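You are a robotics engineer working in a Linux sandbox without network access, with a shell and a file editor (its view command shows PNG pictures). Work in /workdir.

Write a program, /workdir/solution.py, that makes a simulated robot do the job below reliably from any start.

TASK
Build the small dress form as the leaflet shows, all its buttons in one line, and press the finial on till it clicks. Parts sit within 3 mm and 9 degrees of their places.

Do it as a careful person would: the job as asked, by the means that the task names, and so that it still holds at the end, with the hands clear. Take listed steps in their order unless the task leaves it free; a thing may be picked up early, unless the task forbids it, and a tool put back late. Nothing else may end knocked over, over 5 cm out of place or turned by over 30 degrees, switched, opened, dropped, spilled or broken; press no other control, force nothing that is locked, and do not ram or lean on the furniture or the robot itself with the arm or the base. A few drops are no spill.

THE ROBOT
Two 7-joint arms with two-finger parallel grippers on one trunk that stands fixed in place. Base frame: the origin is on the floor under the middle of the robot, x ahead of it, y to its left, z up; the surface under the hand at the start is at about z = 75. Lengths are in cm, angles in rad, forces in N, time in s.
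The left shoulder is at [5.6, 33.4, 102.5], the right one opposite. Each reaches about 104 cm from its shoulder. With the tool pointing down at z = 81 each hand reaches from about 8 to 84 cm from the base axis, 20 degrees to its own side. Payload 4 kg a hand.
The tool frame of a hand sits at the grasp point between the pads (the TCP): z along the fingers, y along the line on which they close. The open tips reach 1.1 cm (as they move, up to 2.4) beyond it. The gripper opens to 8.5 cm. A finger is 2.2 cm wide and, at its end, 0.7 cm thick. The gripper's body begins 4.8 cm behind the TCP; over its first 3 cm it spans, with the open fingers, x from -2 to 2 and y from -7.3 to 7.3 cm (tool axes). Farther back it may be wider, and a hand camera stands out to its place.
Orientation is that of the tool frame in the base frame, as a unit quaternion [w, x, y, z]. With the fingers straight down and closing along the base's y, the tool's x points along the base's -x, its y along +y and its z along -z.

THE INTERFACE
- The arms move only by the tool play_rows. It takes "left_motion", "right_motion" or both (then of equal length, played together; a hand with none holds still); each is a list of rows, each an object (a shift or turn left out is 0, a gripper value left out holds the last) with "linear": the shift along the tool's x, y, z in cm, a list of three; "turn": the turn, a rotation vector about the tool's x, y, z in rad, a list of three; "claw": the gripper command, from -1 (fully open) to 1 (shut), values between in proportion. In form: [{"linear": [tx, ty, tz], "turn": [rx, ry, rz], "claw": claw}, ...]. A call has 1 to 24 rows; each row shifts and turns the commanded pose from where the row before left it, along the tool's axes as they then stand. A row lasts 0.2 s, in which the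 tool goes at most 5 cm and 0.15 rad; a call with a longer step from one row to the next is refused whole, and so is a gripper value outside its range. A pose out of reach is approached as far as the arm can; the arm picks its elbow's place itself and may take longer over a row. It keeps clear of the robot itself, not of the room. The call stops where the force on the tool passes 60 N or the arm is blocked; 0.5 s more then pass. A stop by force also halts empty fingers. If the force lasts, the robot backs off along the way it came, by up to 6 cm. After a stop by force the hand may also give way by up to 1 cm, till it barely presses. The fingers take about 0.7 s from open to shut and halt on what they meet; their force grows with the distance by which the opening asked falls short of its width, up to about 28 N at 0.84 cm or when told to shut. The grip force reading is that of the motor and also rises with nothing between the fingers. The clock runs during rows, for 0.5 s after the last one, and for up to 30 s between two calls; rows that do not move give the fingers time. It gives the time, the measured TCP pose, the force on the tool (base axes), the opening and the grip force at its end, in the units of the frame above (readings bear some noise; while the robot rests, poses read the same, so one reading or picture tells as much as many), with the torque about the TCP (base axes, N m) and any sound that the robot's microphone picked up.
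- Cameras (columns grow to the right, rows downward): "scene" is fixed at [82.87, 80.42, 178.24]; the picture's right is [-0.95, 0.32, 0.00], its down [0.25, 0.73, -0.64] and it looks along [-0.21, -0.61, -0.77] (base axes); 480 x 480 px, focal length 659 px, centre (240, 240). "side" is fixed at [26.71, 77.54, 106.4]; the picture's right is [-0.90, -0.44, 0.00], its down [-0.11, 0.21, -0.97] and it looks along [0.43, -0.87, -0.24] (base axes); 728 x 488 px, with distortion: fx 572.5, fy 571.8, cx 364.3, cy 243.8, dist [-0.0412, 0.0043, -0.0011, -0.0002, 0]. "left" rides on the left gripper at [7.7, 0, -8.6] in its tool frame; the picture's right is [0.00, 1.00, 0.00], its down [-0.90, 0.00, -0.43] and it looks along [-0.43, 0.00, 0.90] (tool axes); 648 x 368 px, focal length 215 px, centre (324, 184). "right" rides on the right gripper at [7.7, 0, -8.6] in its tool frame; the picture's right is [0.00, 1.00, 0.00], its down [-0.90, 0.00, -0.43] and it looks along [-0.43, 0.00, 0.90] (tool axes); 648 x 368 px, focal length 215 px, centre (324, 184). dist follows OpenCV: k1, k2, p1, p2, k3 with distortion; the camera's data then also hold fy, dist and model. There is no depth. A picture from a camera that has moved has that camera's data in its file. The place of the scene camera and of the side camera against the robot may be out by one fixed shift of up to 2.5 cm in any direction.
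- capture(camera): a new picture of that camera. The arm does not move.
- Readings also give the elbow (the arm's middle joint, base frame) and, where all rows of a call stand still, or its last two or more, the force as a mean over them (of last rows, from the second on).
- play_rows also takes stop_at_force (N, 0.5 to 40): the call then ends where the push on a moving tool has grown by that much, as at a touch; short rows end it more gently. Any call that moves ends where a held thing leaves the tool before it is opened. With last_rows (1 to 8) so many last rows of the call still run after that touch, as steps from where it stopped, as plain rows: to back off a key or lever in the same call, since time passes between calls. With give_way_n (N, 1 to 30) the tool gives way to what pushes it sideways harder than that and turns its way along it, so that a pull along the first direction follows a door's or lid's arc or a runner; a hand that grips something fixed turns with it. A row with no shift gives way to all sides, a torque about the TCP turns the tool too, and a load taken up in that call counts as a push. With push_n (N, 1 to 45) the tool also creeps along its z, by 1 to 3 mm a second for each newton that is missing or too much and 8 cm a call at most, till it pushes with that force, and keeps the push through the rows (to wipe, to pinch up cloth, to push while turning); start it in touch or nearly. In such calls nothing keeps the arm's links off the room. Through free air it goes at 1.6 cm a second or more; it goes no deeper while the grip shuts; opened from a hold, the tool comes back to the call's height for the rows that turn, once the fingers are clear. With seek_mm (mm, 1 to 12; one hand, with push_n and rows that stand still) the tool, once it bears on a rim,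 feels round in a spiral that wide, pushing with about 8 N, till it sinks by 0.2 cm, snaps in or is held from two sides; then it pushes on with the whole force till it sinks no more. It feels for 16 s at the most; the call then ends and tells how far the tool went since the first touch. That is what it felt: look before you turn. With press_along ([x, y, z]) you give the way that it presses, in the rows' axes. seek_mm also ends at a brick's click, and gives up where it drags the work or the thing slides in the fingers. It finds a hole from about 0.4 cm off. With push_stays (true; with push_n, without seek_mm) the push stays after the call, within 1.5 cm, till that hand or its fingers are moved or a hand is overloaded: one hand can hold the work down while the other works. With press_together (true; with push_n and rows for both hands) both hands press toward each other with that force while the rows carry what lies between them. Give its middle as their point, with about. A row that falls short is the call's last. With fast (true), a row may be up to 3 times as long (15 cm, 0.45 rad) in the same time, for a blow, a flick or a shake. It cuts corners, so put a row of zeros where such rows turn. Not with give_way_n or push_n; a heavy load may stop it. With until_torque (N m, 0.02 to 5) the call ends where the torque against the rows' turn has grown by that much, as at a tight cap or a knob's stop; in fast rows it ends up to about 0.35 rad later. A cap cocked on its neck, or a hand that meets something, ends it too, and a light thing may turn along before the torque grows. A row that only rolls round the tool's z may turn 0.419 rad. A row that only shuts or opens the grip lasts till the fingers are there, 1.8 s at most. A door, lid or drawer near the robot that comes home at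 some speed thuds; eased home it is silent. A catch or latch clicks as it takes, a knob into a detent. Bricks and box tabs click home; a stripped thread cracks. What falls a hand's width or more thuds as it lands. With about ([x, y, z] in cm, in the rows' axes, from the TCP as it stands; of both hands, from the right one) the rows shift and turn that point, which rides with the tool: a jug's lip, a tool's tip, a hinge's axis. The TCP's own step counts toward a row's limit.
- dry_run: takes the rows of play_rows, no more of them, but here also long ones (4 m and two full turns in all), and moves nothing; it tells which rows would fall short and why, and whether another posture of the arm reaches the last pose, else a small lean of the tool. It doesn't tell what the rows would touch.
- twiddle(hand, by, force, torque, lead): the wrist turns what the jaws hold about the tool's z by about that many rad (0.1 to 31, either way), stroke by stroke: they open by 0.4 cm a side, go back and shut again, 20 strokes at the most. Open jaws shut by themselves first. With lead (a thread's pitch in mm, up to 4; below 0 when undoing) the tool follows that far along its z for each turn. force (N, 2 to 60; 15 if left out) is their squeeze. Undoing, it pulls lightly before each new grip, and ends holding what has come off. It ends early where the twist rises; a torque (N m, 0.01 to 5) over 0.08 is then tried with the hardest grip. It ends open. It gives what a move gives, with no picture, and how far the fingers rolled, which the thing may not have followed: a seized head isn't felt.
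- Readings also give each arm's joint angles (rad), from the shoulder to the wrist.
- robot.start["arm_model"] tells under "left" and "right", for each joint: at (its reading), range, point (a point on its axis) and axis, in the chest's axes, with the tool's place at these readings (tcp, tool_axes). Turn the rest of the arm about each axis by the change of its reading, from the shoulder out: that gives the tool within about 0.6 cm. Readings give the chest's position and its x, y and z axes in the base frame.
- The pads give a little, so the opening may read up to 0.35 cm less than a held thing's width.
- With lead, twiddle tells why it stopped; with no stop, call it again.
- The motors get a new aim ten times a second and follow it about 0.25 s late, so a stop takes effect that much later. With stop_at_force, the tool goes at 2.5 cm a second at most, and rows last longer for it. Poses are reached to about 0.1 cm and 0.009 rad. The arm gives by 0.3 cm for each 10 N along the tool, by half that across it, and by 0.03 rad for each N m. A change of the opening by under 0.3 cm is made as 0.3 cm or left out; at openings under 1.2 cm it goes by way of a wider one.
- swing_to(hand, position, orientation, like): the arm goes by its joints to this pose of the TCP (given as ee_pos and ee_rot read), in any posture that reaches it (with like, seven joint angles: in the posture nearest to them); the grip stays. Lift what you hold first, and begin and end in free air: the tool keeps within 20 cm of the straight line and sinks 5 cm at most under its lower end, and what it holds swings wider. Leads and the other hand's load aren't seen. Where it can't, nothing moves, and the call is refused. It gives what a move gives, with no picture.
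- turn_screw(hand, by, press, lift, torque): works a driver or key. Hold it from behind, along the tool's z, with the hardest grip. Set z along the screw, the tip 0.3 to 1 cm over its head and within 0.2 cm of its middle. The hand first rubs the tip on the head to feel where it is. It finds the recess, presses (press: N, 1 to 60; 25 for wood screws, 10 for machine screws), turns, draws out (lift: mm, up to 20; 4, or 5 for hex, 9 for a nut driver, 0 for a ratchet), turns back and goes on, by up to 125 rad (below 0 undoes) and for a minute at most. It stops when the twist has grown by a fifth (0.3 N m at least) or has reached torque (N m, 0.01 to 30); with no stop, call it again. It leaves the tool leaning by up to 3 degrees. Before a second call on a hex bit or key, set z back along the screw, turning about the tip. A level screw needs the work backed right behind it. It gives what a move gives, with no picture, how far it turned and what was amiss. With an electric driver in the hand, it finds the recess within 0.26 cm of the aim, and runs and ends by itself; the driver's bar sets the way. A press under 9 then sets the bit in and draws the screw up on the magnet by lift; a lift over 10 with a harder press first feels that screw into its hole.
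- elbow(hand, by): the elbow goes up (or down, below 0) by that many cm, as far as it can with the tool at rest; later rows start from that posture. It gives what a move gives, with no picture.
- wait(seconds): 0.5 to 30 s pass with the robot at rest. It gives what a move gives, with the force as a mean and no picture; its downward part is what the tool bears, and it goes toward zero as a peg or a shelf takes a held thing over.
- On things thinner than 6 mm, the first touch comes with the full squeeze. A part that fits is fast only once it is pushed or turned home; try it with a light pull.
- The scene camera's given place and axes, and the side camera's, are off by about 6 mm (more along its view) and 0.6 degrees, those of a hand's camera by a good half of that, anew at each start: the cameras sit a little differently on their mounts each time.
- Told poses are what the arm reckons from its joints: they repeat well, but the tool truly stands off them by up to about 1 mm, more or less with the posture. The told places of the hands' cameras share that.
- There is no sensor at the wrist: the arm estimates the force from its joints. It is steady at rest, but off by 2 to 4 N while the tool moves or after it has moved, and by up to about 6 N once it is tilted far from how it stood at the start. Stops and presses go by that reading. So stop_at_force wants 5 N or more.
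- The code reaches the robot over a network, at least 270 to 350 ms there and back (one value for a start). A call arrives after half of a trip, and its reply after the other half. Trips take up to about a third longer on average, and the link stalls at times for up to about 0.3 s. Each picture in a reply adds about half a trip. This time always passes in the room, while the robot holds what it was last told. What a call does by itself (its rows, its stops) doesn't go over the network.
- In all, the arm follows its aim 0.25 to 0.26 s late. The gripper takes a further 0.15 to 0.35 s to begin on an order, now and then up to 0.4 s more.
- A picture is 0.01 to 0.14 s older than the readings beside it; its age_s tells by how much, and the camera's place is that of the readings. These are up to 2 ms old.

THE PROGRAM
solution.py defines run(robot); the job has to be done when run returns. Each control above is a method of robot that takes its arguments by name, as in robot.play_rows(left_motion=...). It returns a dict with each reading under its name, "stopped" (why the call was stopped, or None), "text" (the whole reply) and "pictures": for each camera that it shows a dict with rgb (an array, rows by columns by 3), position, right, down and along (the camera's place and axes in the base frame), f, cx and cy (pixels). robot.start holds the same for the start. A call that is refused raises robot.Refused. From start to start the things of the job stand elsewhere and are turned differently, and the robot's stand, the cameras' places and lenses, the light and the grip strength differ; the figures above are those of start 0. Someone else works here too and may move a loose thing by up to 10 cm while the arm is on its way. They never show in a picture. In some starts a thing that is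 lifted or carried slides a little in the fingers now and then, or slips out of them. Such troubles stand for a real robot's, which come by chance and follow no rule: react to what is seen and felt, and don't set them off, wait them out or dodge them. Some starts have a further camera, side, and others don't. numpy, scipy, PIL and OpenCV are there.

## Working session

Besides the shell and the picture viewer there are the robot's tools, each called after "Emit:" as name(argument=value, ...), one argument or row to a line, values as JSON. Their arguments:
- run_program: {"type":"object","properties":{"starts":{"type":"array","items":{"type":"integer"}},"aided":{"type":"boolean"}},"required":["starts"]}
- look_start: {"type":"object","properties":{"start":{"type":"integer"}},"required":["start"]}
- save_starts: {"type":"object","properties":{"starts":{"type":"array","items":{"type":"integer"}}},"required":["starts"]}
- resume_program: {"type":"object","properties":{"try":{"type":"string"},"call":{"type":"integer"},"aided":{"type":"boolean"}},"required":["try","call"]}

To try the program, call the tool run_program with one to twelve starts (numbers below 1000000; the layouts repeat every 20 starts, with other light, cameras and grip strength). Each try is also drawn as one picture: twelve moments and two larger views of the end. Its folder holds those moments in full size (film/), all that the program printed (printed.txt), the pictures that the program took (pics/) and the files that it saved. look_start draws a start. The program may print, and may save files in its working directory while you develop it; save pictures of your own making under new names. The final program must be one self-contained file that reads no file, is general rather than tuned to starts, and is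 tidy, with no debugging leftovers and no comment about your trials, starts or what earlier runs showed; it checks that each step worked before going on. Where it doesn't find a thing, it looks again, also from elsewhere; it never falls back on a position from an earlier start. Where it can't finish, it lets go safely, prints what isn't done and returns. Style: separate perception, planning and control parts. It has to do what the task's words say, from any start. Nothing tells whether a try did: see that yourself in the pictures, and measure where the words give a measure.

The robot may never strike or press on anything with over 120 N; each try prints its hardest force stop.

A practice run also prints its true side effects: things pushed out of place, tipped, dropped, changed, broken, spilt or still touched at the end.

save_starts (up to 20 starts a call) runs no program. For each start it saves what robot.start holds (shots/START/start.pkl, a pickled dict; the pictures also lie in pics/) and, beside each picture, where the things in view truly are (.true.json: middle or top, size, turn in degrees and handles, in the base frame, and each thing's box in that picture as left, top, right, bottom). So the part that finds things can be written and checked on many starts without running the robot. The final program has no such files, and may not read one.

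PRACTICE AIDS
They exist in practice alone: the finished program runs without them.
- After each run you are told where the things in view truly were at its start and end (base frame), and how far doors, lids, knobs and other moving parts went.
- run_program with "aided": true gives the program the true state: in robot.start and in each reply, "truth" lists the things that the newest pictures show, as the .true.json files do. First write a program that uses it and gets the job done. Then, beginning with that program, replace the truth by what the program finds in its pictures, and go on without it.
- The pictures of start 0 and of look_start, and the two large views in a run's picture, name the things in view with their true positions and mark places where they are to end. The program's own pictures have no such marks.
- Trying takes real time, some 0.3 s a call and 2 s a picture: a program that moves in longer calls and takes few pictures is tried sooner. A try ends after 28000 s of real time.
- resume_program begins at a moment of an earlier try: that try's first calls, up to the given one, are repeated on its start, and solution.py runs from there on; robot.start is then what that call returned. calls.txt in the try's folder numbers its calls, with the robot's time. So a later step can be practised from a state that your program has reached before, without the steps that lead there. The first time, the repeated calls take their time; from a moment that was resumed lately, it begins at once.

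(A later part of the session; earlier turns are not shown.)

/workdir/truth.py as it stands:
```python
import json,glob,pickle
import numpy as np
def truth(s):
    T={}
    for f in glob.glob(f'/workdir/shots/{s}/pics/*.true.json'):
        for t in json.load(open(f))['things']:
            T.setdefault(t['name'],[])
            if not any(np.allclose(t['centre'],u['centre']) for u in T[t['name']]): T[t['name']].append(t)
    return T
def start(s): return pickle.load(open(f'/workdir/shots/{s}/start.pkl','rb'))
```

View /workdir/m_side.png

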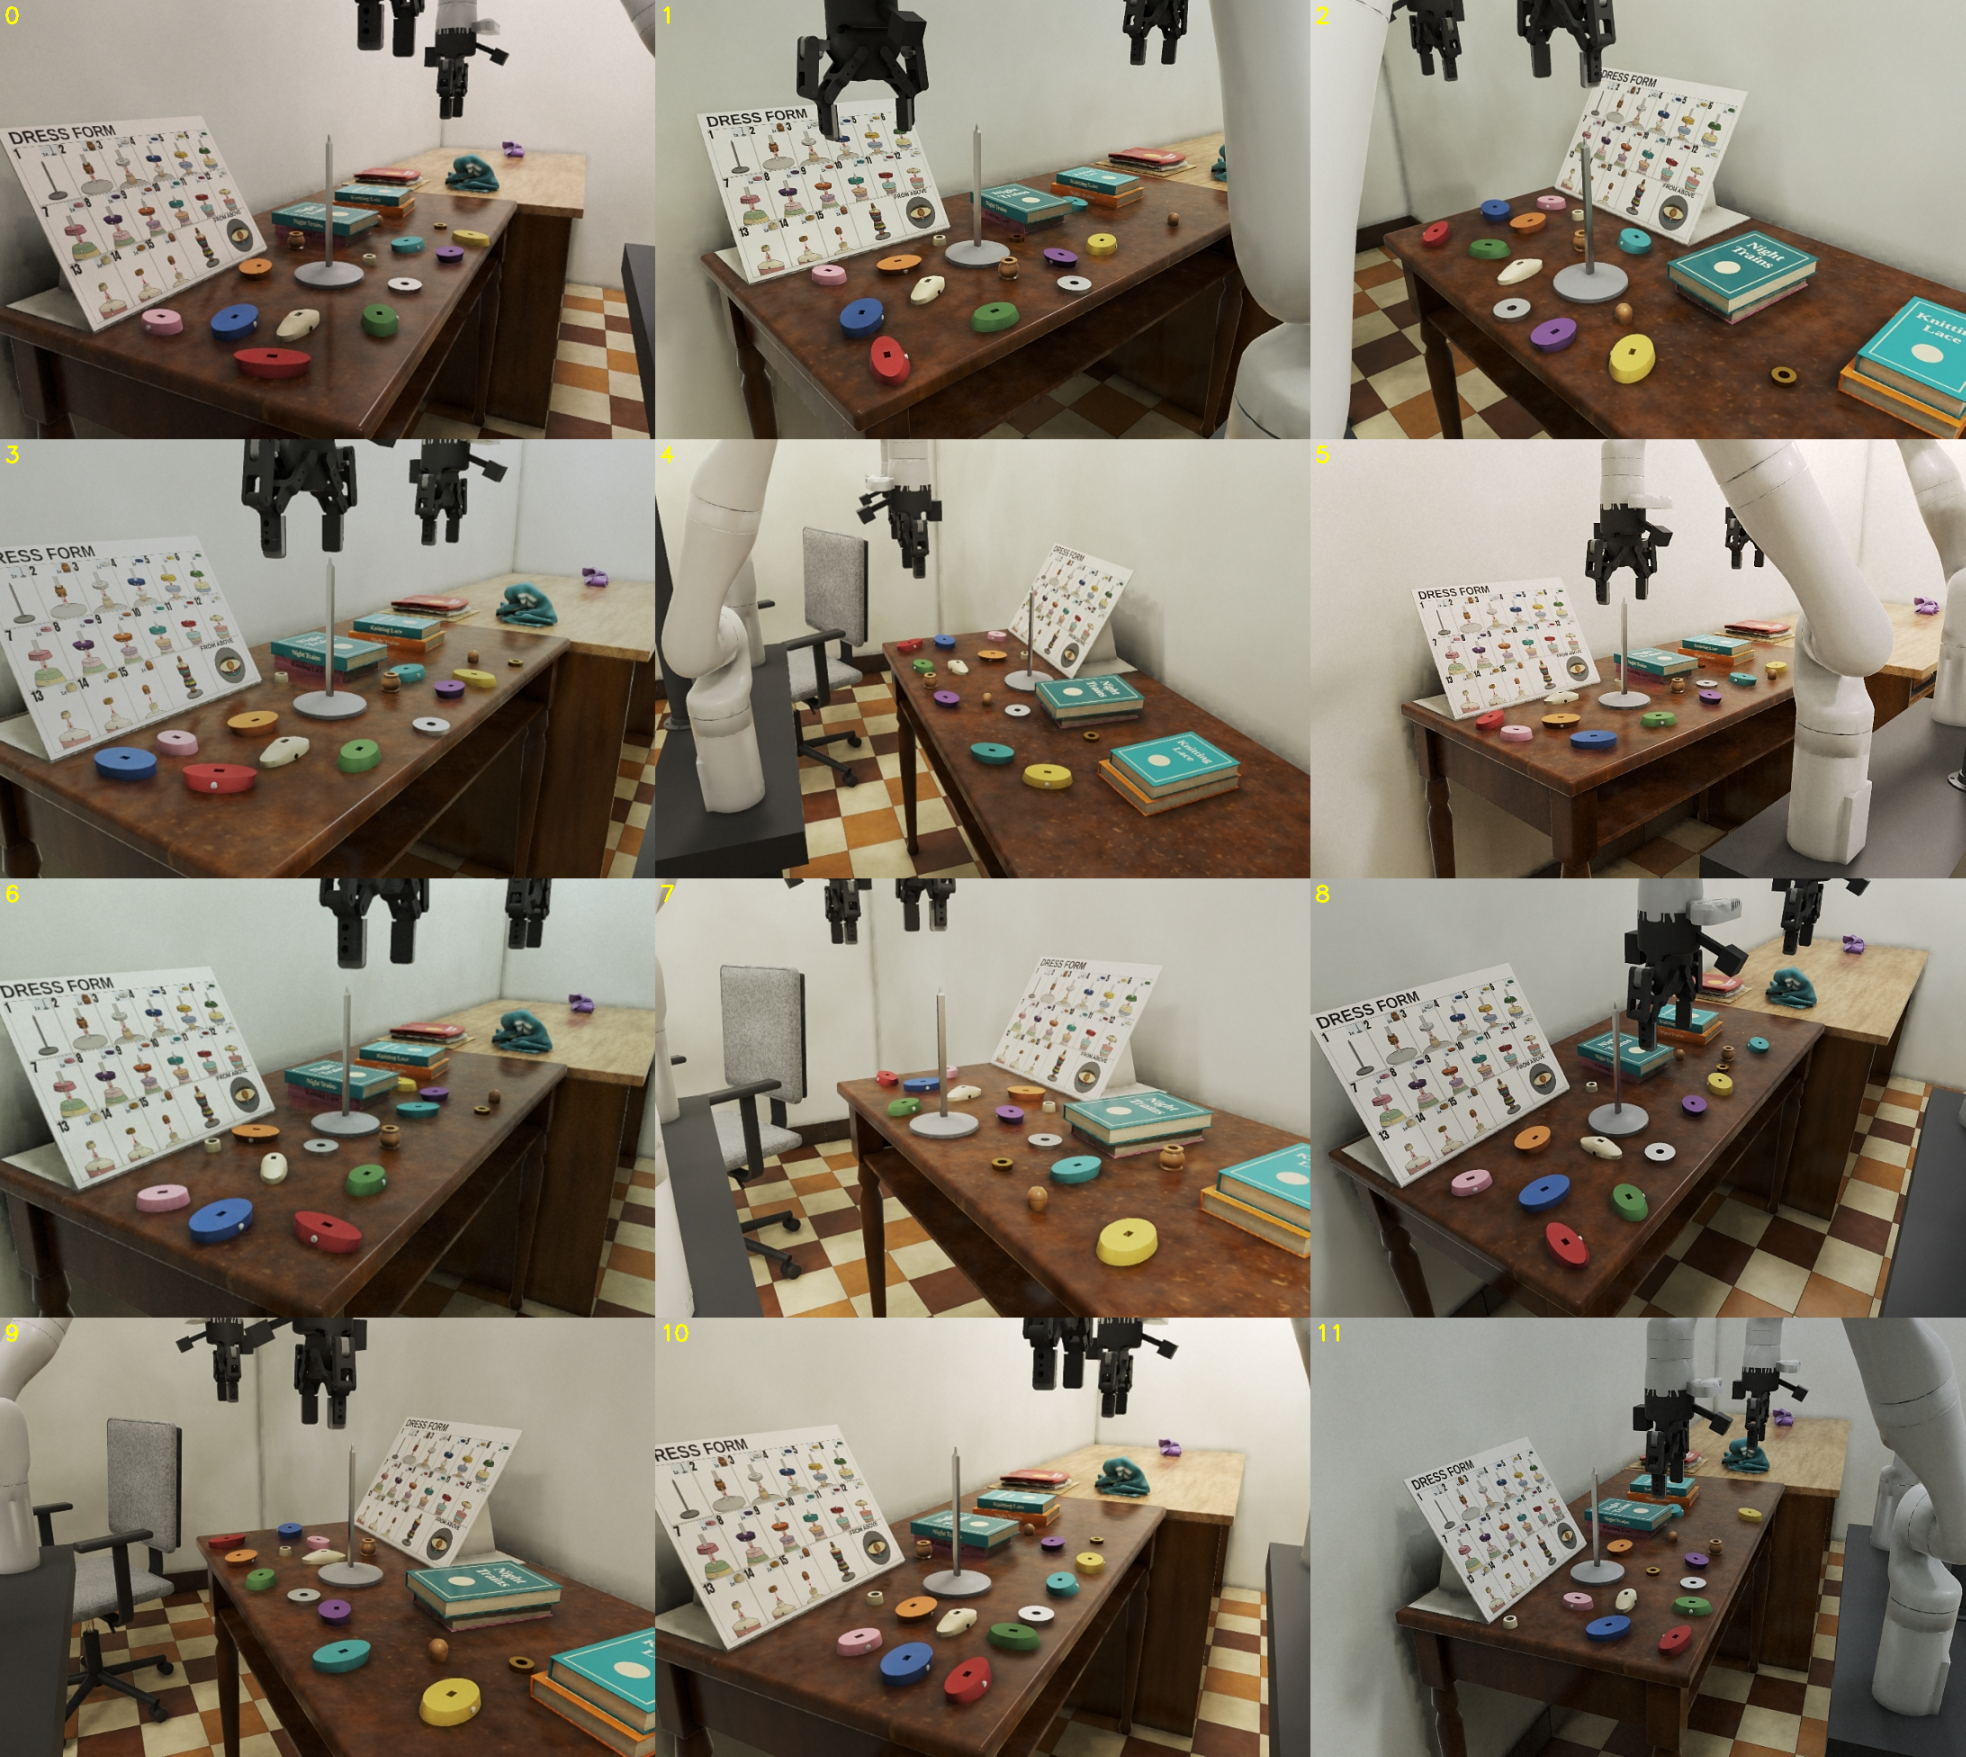

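```bash
cd /workdir; cat > geo.py <<'E'
import numpy as np
def backproj(p,uv,z):
    d=p['along']+p['right']*(uv[0]-p['cx'])/p['f']+p['down']*(uv[1]-p['cy'])/p['f']
    return p['position']+d*(z-p['position'][2])/d[2]
E
python3 -c "
from truth import *; from geo import *
p=start(0)['pictures']['scene']
for uv in [(153,445),(110,270)]: print(backproj(p,uv,75))
p=start(4)['pictures']['scene']
for uv in [(230,130),(323,235)]: print(backproj(p,uv,75))
p=start(7)['pictures']['scene']
for uv in [(220,160),(302,220)]: print(backproj(p,uv,75))
"
cat > lib0.py <<'E'
import numpy as np, cv2, pickle
from scipy.spatial.transform import Rotation as Rot
def quat_R(q): return Rot.from_quat([q[1],q[2],q[3],q[0]]).as_matrix()
DOWN=np.diag([-1.,1,-1])
def down(yaw=0.,pitch=0.):
    return Rot.from_euler('z',yaw).as_matrix()@Rot.from_euler('y',-pitch).as_matrix()@DOWN
class Arm:
    def __init__(s,robot,side,st):
        s.r=robot; s.side=side; s.st=st
    @property
    def p(s): return np.array(s.st['last'][s.side+'_ee_pos'],float)
    @property
    def R(s): return quat_R(s.st['last'][s.side+'_ee_rot'])
    def rows(s,p,R,claw=None,step=4.5,ang=0.14):
        p0,R0=s.p,s.R
        rv=Rot.from_matrix(R0.T@R).as_rotvec()
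        n=max(1,int(np.ceil(np.linalg.norm(p-p0)/step)),int(np.ceil(np.linalg.norm(rv)/ang)))
        out=[]
        for i in range(n):
            Ri=R0@Rot.from_rotvec(rv*i/n).as_matrix()
            row={'linear':(Ri.T@(p-p0)/n).tolist(),'turn':(rv/n).tolist()}
            if claw is not None: row['claw']=claw
            out.append(row)
        return out
    def play(s,rows,**kw):
        for i in range(0,len(rows),24):
            r=s.r.play_rows(**{s.side+'_motion':rows[i:i+24]},**kw); s.st['last']=r
            if r['stopped']: print('stopped',r['stopped']); break
        return r
    def go(s,p,R,claw=None,step=4.5,**kw):
        return s.play(s.rows(np.array(p,float),R,claw,step),**kw)
    def look(s,name=None):
        r=s.r.capture(camera=s.side); pic=r['pictures'][s.side]
        if name: pickle.dump((pic,s.p,s.R),open(name+'.pkl','wb'))
        return pic
E
cat lib0.py > solution.py; cat >> solution.py <<'E'
def run(robot):
    st={'last':robot.start}
    L=Arm(robot,'left',st); Rr=Arm(robot,'right',st)
    print([m for m in dir(robot) if not m.startswith('_')])
    r=L.go([60,25,108],down(0,0.5),claw=-1)
    print(r['text']); print({k:v for k,v in r.items() if k not in('text','pictures')}, list(r['pictures']))
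    r=robot.capture(camera='left'); print(r['text'], list(r))
    for k,(p,pit) in enumerate([([76,22,95],0.6),([84,32,97],0.6),([84,14,97],0.6),([79,32,88],0.6),([79,14,88],0.6)]):
        r=L.go(p,down(0,pit)); print(r['text'])
        L.look('leaf%d'%k)
    L.go([70,22,105],down(0,0.3))
E
```

```text
[82.29100028 34.97892833 75.        ]
[81.67070561 -2.47223079 75.        ]
[83.34286911 37.30851582 75.        ]
[82.34011322 -7.97362625 75.        ]
[85.85872259 46.40483649 75.        ]
[87.25117985  0.55434425 75.        ]
```

Emit:
run_program(
  starts=[0],
)

```text
start 0: the program ran to its end; ended at 17 s after 13 calls; force stops 0; side effects: none; picture: runs/002_start0/film.png
truly, at the start (base frame, cm): dress form foot middle [64.3, 3.8, 87.2], turned 87.0 degrees; turned column middle [77.9, -8.6, 76.6], turned -151.0 degrees; hip disc middle [50.9, 3.1, 75.4], turned 46.0 degrees; blue slice middle [67.1, 27.0, 75.8], turned -79.0 degrees; yellow slice middle [46.9, -29.5, 75.8], turned -22.0 degrees; green slice middle [50.0, 17.3, 75.8], turned -63.0 degrees; pink slice middle [76.1, 31.5, 75.8], turned 174.0 degrees; purple slice middle [48.2, -15.7, 75.8], turned 78.0 degrees; orange slice middle [76.5, 8.1, 75.8], turned 116.0 degrees; teal slice middle [57.2, -18.5, 75.8], turned -112.0 degrees; red slice middle [56.8, 33.7, 75.8], turned 21.0 degrees; cream shoulder slice middle [59.2, 23.5, 76.0], turned -93.0 degrees; neck piece middle [60.9, -6.4, 75.7], turned 42.0 degrees; neck ring middle [55.5, -37.6, 75.4], turned -173.0 degrees; top finial middle [69.4, -32.8, 76.3], turned 134.0 degrees; book middle [77.3, -20.7, 78.9], turned -96.0 degrees
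truly, at the end (base frame, cm): dress form foot middle [64.3, 3.8, 87.2], turned 87.0 degrees; turned column middle [77.9, -8.6, 76.6], turned -151.0 degrees; hip disc middle [50.9, 3.1, 75.4], turned 46.0 degrees; blue slice middle [67.1, 27.0, 75.8], turned -79.0 degrees; yellow slice middle [46.9, -29.5, 75.8], turned -22.0 degrees; green slice middle [50.0, 17.3, 75.8], turned -63.0 degrees; pink slice middle [76.1, 31.5, 75.8], turned 174.0 degrees; purple slice middle [48.2, -15.7, 75.8], turned 78.0 degrees; orange slice middle [76.5, 8.1, 75.8], turned 116.0 degrees; teal slice middle [57.2, -18.5, 75.8], turned -112.0 degrees; red slice middle [56.8, 33.7, 75.8], turned 21.0 degrees; cream shoulder slice middle [59.2, 23.5, 76.0], turned -93.0 degrees; neck piece middle [60.9, -6.4, 75.7], turned 42.0 degrees; neck ring middle [55.5, -37.6, 75.4], turned -173.0 degrees; top finial middle [69.4, -32.8, 76.3], turned 134.0 degrees; dress form leaflet middle [91.9, 16.5, 88.3], turned -90.0 degrees

right_elbow: [26.4, -40.3, 138.51]
left joints allow a turn about the tool's z of: [0.524, -6.283]
chest position: [-0.01, -0.0, 102.47]
chest axes: [[1.0, 0.0, 0.0], [0.0, 1.0, 0.0001], [0.0, -0.0001, 1.0]]
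t: 8.9
left_ee_pos: [84.04, 13.9, 96.89]
left_ee_rot: [0.298, -0.001, 0.954, 0.0]
left_ft_force: [-3.4, -2.1, -0.4]
left_ft_torque: [0.31, -0.54, 0.16]
left_finger_gap: 8.53
left_grasp_force: 0.0
left_joint angles: [0.04, 0.998, -0.775, 0.876, 1.04, 0.979, 2.382]
left_elbow: [41.09, 32.3, 125.6]
right_ee_pos: [50.3, -20.46, 102.45]
right_ee_rot: [0.0, 0.0, 1.0, 0.0]
right_ft_force: [0.4, 0.4, 0.9]
right_ft_torque: [-0.08, 0.08, 0.0]
right_finger_gap: 8.53
right_grasp_force: 0.0
right_joint angles: [-0.304, 0.555, -0.97, 1.426, 0.457, 1.398, 2.468]
right_elbow: [26.5, -40.31, 138.5]
left joints allow a turn about the tool's z of: [0.698, -6.283]
chest position: [-0.01, -0.0, 102.47]
chest axes: [[1.0, -0.0001, 0.0], [0.0001, 1.0, 0.0], [0.0, 0.0, 1.0]]
t: 11.2
left_ee_pos: [78.97, 32.08, 88.09]
left_ee_rot: [0.296, 0.001, 0.955, 0.0]
left_ft_force: [-1.7, -0.6, -0.6]
left_ft_torque: [0.11, -0.24, 0.08]
left_finger_gap: 8.53
left_grasp_force: 0.1
left_joint angles: [-0.365, 0.929, -0.738, 1.384, 1.148, 0.59, 2.316]
left_elbow: [37.01, 45.61, 128.09]
right_ee_pos: [50.31, -20.45, 102.44]
right_ee_rot: [0.0, 0.0, 1.0, 0.0]
right_ft_force: [0.4, 0.9, 0.8]
right_ft_torque: [-0.15, 0.12, -0.02]
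right_finger_gap: 8.53
right_grasp_force: 0.0
right_joint angles: [-0.304, 0.555, -0.97, 1.426, 0.457, 1.4, 2.468]
right_elbow: [26.5, -40.31, 138.5]
left joints allow a turn about the tool's z of: [0.698, -6.283]
chest position: [-0.01, 0.01, 102.47]
chest axes: [[1.0, 0.0, 0.0], [0.0, 1.0, 0.0], [0.0, 0.0, 1.0]]
t: 13.8
left_ee_pos: [79.06, 13.92, 88.01]
left_ee_rot: [0.296, 0.0, 0.955, 0.0]
left_ft_force: [-1.8, -2.8, -0.1]
left_ft_torque: [0.36, -0.18, 0.14]
left_finger_gap: 8.53
left_grasp_force: 0.1
left_joint angles: [0.024, 0.962, -0.644, 1.239, 1.159, 0.731, 2.073]
left_elbow: [40.31, 32.8, 126.89]
right_ee_pos: [50.3, -20.48, 102.45]
right_ee_rot: [0.0, 0.001, 1.0, 0.0]
right_ft_force: [0.6, 0.9, 0.2]
right_ft_torque: [-0.14, 0.14, -0.02]
right_finger_gap: 8.53
right_grasp_force: 0.1
right_joint angles: [-0.305, 0.555, -0.97, 1.426, 0.457, 1.398, 2.468]
right_elbow: [26.5, -40.31, 138.5]
left joints allow a turn about the tool's z of: [1.047, -6.283]
chest position: [-0.01, -0.0, 102.47]
chest axes: [[1.0, -0.0001, 0.0], [0.0001, 1.0, 0.0], [0.0, 0.0, 1.0]]
```

```bash
cd /workdir; ls -R runs/002_start0 | head -60; head -50 runs/002_start0/printed.txt; cat runs/002_start0/calls.txt
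```

```text
runs/002_start0:
calls.txt
film
film.png
leaf0.pkl
leaf1.pkl
leaf2.pkl
leaf3.pkl
leaf4.pkl
pics
printed.txt
solution.py

runs/002_start0/film:
00_0s.png
01_0s.png
02_6s.png
03_6s.png
04_6s.png
05_12s.png
06_12s.png
07_17s.png
08_17s.png
09_17s.png
10_17s.png
11_17s.png

runs/002_start0/pics:
000_left.json
000_left.png
000_right.json
000_right.png
000_scene.json
000_scene.png
000_side.json
000_side.png
002_left.json
002_left.png
004_left.json
004_left.png
007_left.json
007_left.png
009_left.json
009_left.png
011_left.json
011_left.png
014_left.json
014_left.png
['Refused', 'start']
t: 2.3
left_ee_pos: [60.01, 25.04, 108.0]
left_ee_rot: [0.247, -0.001, 0.969, -0.001]
left_ft_force: [-1.2, -2.3, -0.4]
left_ft_torque: [0.25, -0.3, 0.19]
left_finger_gap: 8.53
left_grasp_force: 0.1
left_joint angles: [-0.552, 0.415, -1.084, 1.581, 0.693, 0.963, 2.438]
left_elbow: [19.6, 42.4, 141.19]
right_ee_pos: [50.3, -20.45, 102.45]
right_ee_rot: [0.0, 0.0, 1.0, 0.0]
right_ft_force: [-0.9, 1.4, 0.7]
right_ft_torque: [-0.2, -0.1, 0.04]
right_finger_gap: 8.53
right_grasp_force: 0.1
right_joint angles: [-0.304, 0.555, -0.972, 1.426, 0.457, 1.398, 2.468]
right_elbow: [26.5, -40.31, 138.51]
left joints allow a turn about the tool's z of: [0.873, -6.109]
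chest position: [-0.01, 0.01, 102.47]
chest axes: [[1.0, 0.0, 0.0], [0.0, 1.0, 0.0], [0.0, 0.0, 1.0]]
{'stopped': None, 't': 2.3, 'left_ee_pos': [60.01, 25.04, 108.0], 'left_ee_rot': [0.247, -0.001, 0.969, -0.001], 'left_ft_force': [-1.2, -2.3, -0.4], 'left_ft_torque': [0.25, -0.3, 0.19], 'left_finger_gap': 8.53, 'left_grasp_force': 0.1, 'left_joint angles': [-0.552, 0.415, -1.084, 1.581, 0.693, 0.963, 2.438], 'left_elbow': [19.6, 42.4, 141.19], 'right_ee_pos': [50.3, -20.45, 102.45], 'right_ee_rot': [0.0, 0.0, 1.0, 0.0], 'right_ft_force': [-0.9, 1.4, 0.7], 'right_ft_torque': [-0.2, -0.1, 0.04], 'right_finger_gap': 8.53, 'right_grasp_force': 0.1, 'right_joint angles': [-0.304, 0.555, -0.972, 1.426, 0.457, 1.398, 2.468], 'right_elbow': [26.5, -40.31, 138.51], "left joints allow a turn about the tool's z of": [0.873, -6.109], 'chest position': [-0.01, 0.01, 102.47], 'chest axes': [[1.0, 0.0, 0.0], [0.0, 1.0, 0.0], [0.0, 0.0, 1.0]]} []
taken ['stopped', 'text', 'taken', 'pictures']
t: 4.6
left_ee_pos: [76.01, 21.96, 95.02]
left_ee_rot: [0.295, 0.0, 0.956, 0.001]
left_ft_force: [-2.6, -2.1, 2.1]
left_ft_torque: [0.29, -0.11, 0.16]
left_finger_gap: 8.53
left_grasp_force: 0.1
left_joint angles: [-0.19, 0.799, -0.754, 1.375, 1.066, 0.747, 2.222]
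left_elbow: [35.21, 39.31, 132.09]
right_ee_pos: [50.3, -20.46, 102.44]
right_ee_rot: [0.0, 0.0, 1.0, 0.0]
right_ft_force: [-0.8, 0.2, 0.7]
right_ft_torque: [-0.03, -0.04, -0.01]
right_finger_gap: 8.53
right_grasp_force: 0.1
right_joint angles: [-0.304, 0.555, -0.972, 1.426, 0.457, 1.398, 2.468]
right_elbow: [26.5, -40.31, 138.51]
left joints allow a turn about the tool's z of: [0.873, -6.283]
chest position: [-0.01, -0.0, 102.47]
chest axes: [[1.0, -0.0001, 0.0], [0.0001, 1.0, 0.0001], [0.0, -0.0001, 1.0]]
t: 6.4
left_ee_pos: [83.99, 32.03, 96.96]
left_ee_rot: [0.294, 0.001, 0.956, 0.0]
left_ft_force: [-2.2, -1.9, 0.6]
left_ft_torque: [0.06, -0.21, 0.16]
left_finger_gap: 8.53
left_grasp_force: 0.0
1 2.3 s play_rows
2 2.6 s capture
3 4.6 s play_rows
4 4.9 s capture
5 6.4 s play_rows
6 6.8 s capture
7 8.9 s play_rows
8 9.2 s capture
9 11.2 s play_rows
10 11.5 s capture
11 13.8 s play_rows
12 14.1 s capture
13 16.8 s play_rows
```

```bash
cd /workdir; python3 -c "
import pickle,cv2,numpy as np
ims=[cv2.resize(pickle.load(open(f'runs/002_start0/leaf{k}.pkl','rb'))[0]['rgb'][::-1,::-1,::-1],None,fx=1.5,fy=1.5,interpolation=cv2.INTER_CUBIC) for k in (1,2,3,4)]
cv2.imwrite('v.png',np.vstack([np.hstack(ims[:2]),np.hstack(ims[2:])]))"
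```

```text
(no output)
```

View /workdir/v.png

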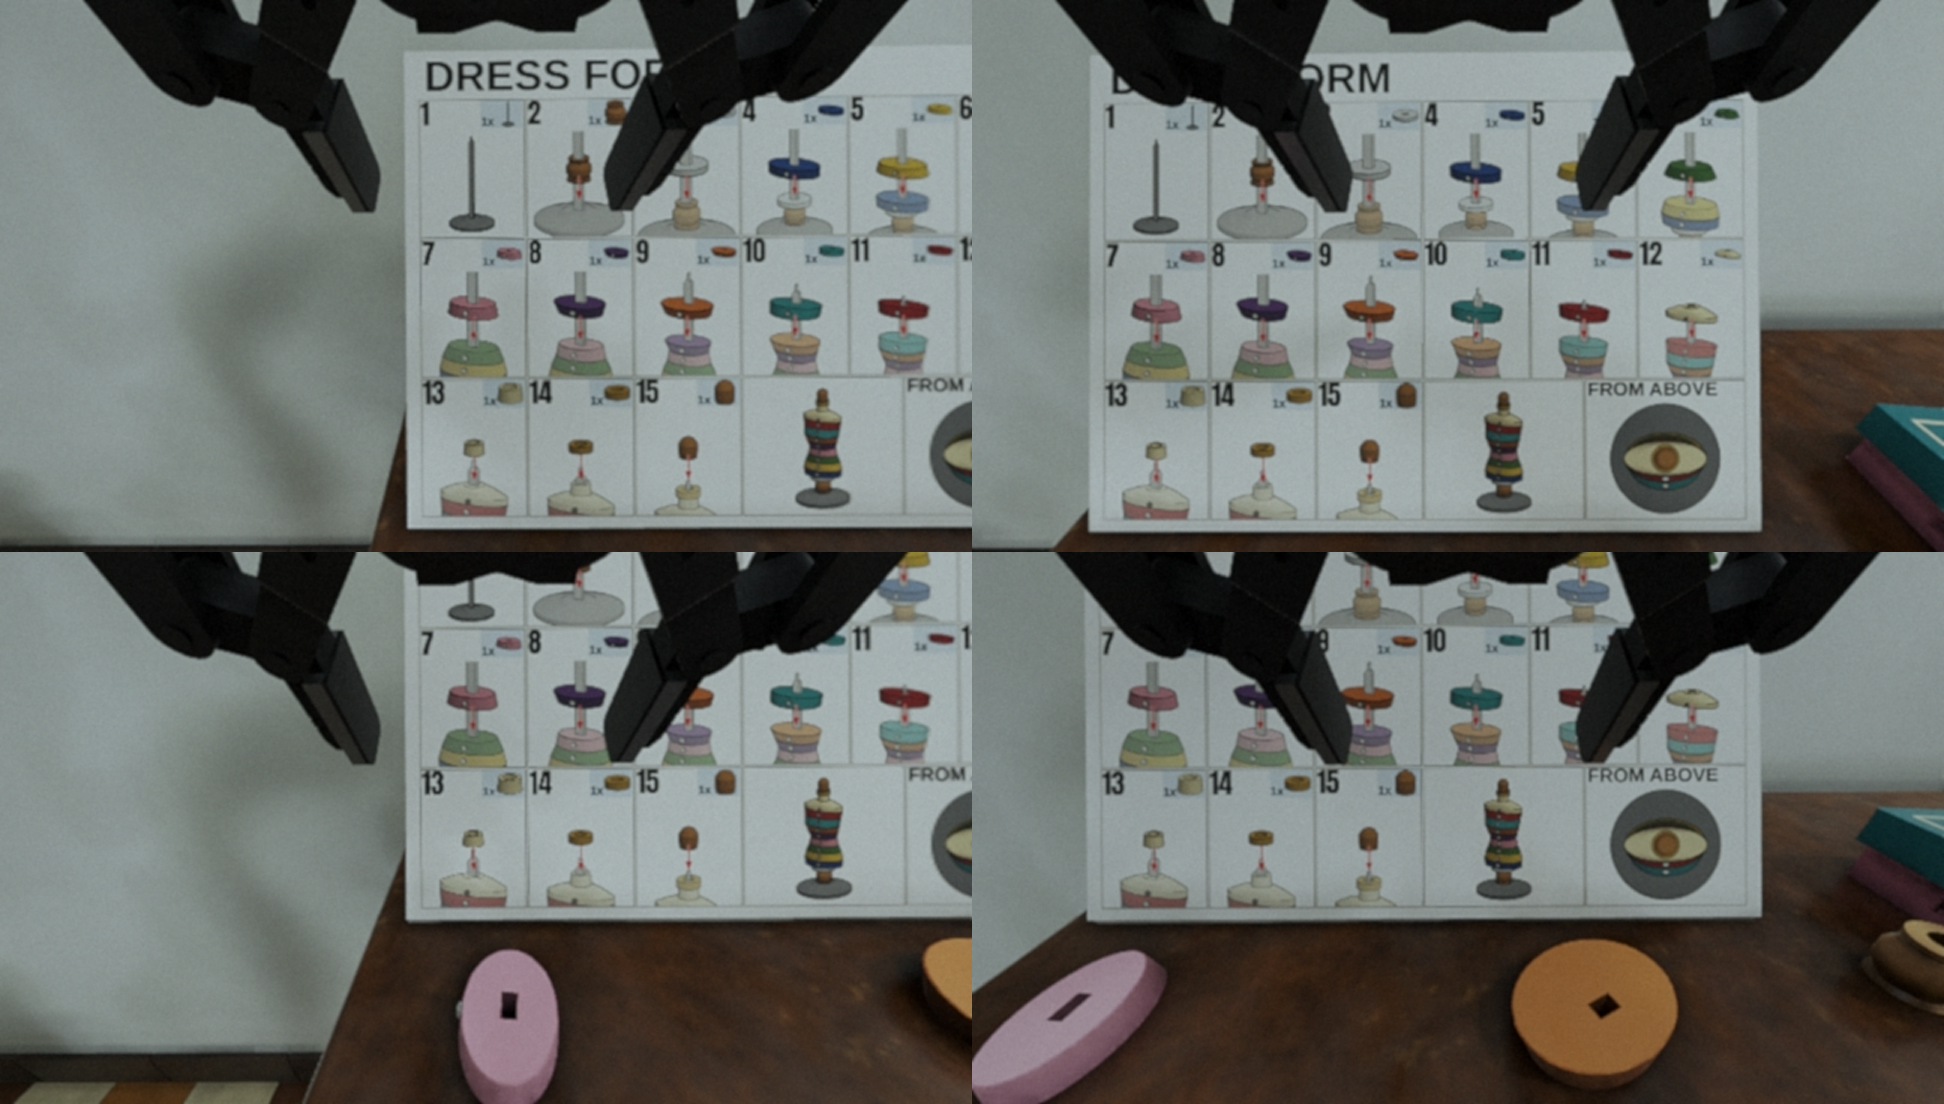

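```bash
cd /workdir; cat lib0.py > solution.py; cat >> solution.py <<'E'
CAM=np.array([7.7,0,-8.6])
def run(robot):
    st={'last':robot.start}
    L=Arm(robot,'left',st); Rr=Arm(robot,'right',st)
    T={t['name']:t for t in robot.start['truth']} if isinstance(robot.start['truth'],list) else None
    print(type(robot.start['truth']), list(T))
    for name,t in T.items():
        if name in('book','dress form foot','dress form leaflet'): continue
        c=np.array(t['centre']); top=t['foot_top_z'][1]
        A=L if c[1]>0 else Rr
        R=down(0,0)
        p=np.array([c[0]+2.5,c[1],top+2.5])
        if abs(c[1]-3.8)<14 and c[0]>56:
            R=down(np.pi/2 if A is Rr else -np.pi/2,0)
            R=down(-np.pi/2 if A is Rr else np.pi/2,0)
            p=np.array([c[0],c[1],top+3])
            if name=='turned column': R=down(0,0); p=np.array([c[0]-0.5,c[1],top+5])
            if name=='orange slice': R=down(np.pi*0.75,0); continue
            if name=='neck piece': R=down(0,0); p=np.array([c[0]-1,c[1]-1,top+2.5])
        home=A.p.copy()
        A.go([p[0],p[1],106],R,claw=-1)
        A.go(p,R,stop_at_force=None) if False else A.go(p,R)
        A.look(name.replace(' ','_'))
        A.go([p[0],p[1],106],R)
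        A.go([45,30 if A is L else -30,106],down())
    f=np.array(T['dress form foot']['centre'])
    for k,(dx,dy,z,yaw,pit) in enumerate([(0,0,102,0,0),(3,0,102,0,0),(6,0,102,0,0),(0,0,102,np.pi/2,0),(0,6,102,np.pi/2,0),(-2,0,103,0,0.9)]):
        if k==0: L.go([f[0],f[1],106],down())
        L.go([f[0]+dx,f[1]+dy,z],down(yaw,pit)); L.look('rod%d'%k)
    L.go([55,10,106],down(0,0))
    Rr.go([57,-15,112],down(0.5,0))
    L.go([55,10,110],down(np.pi/2,0))
    Rr.go([55,-10,118],down(np.pi/2,1.15)); Rr.look('grip0')
    L.go([55,10,110],down(0,0)); Rr.look('grip1')
    robot.capture(camera='side')
E
```

```text
(no output)
```

Emit:
run_program(
  starts=[0],
  aided=true,
)

```text
start 0: the program ran to its end; ended at 172 s after 86 calls; force stops 0; side effects: none; picture: runs/003_start0/film.png
truly, at the start (base frame, cm): dress form foot middle [64.3, 3.8, 87.2], turned 87.0 degrees; turned column middle [77.9, -8.6, 76.6], turned -151.0 degrees; hip disc middle [50.9, 3.1, 75.4], turned 46.0 degrees; blue slice middle [67.1, 27.0, 75.8], turned -79.0 degrees; yellow slice middle [46.9, -29.5, 75.8], turned -22.0 degrees; green slice middle [50.0, 17.3, 75.8], turned -63.0 degrees; pink slice middle [76.1, 31.5, 75.8], turned 174.0 degrees; purple slice middle [48.2, -15.7, 75.8], turned 78.0 degrees; orange slice middle [76.5, 8.1, 75.8], turned 116.0 degrees; teal slice middle [57.2, -18.5, 75.8], turned -112.0 degrees; red slice middle [56.8, 33.7, 75.8], turned 21.0 degrees; cream shoulder slice middle [59.2, 23.5, 76.0], turned -93.0 degrees; neck piece middle [60.9, -6.4, 75.7], turned 42.0 degrees; neck ring middle [55.5, -37.6, 75.4], turned -173.0 degrees; top finial middle [69.4, -32.8, 76.3], turned 134.0 degrees; book middle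 [77.3, -20.7, 78.9], turned -96.0 degrees
truly, at the end (base frame, cm): dress form foot middle [64.3, 3.8, 87.2], turned 87.0 degrees; turned column middle [77.9, -8.6, 76.6], turned -151.0 degrees; hip disc middle [50.9, 3.1, 75.4], turned 46.0 degrees; blue slice middle [67.1, 27.0, 75.8], turned -79.0 degrees; yellow slice middle [46.9, -29.5, 75.8], turned -22.0 degrees; green slice middle [50.0, 17.3, 75.8], turned -63.0 degrees; pink slice middle [76.1, 31.5, 75.8], turned 174.0 degrees; purple slice middle [48.2, -15.7, 75.8], turned 78.0 degrees; orange slice middle [76.5, 8.1, 75.8], turned 116.0 degrees; teal slice middle [57.2, -18.5, 75.8], turned -112.0 degrees; red slice middle [56.8, 33.7, 75.8], turned 21.0 degrees; cream shoulder slice middle [59.2, 23.5, 76.0], turned -93.0 degrees; neck piece middle [60.9, -6.4, 75.7], turned 42.0 degrees; neck ring middle [55.5, -37.6, 75.4], turned -173.0 degrees; top finial middle [69.4, -32.8, 76.3], turned 134.0 degrees; book middle [77.3, -20.7, 78.9], turned -96.0 degrees
<class 'list'> ['dress form foot', 'turned column', 'hip disc', 'blue slice', 'yellow slice', 'green slice', 'pink slice', 'purple slice', 'orange slice', 'teal slice', 'red slice', 'cream shoulder slice', 'neck piece', 'neck ring', 'top finial', 'book']
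```

```bash
cd /workdir; cat > mont.py <<'E'
import cv2,numpy as np,pickle
def ld(f):
    d=pickle.load(open(f,'rb')); return d
def mont(ims,cols,out='/workdir/v.png',labels=None):
    h=max(i.shape[0] for i in ims); w=max(i.shape[1] for i in ims)
    rows=(len(ims)+cols-1)//cols
    M=np.zeros((rows*h,cols*w,3),np.uint8)
    for k,i in enumerate(ims):
        i=np.ascontiguousarray(i)
        if i.ndim==2: i=np.dstack([i]*3)
        if labels: cv2.putText(i,str(labels[k]),(4,18),0,0.55,(0,255,255),1)
        M[k//cols*h:k//cols*h+i.shape[0],k%cols*w:k%cols*w+i.shape[1]]=i
    cv2.imwrite(out,M)
def up(im,s): return cv2.resize(np.ascontiguousarray(im),None,fx=s,fy=s,interpolation=cv2.INTER_CUBIC if s>1 else cv2.INTER_AREA)
def gam(im,g=0.7): return (255*(im/255.)**g).astype(np.uint8)
E
python3 -c "
from mont import *
import glob,os
fs=[f for f in sorted(glob.glob('runs/003_start0/*.pkl')) if 'rod' not in f and 'grip' not in f]
mont([up(ld(f)[0]['rgb'][50:290,204:444,::-1],1.6) for f in fs],5,labels=[os.path.basename(f) for f in fs])
fs=[f for f in sorted(glob.glob('runs/003_start0/rod*.pkl'))]
mont([up(gam(ld(f)[0]['rgb'][90:330,234:414,::-1]),2.5) for f in fs],3,'v2.png',labels=[os.path.basename(f) for f in fs])
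fs=[f for f in sorted(glob.glob('runs/003_start0/grip*.pkl'))]
mont([up(gam(ld(f)[0]['rgb'][::-1,::-1,::-1]),1.4) for f in fs],2,'v3.png',labels=[os.path.basename(f) for f in fs])
"
```

```text
(no output)
```

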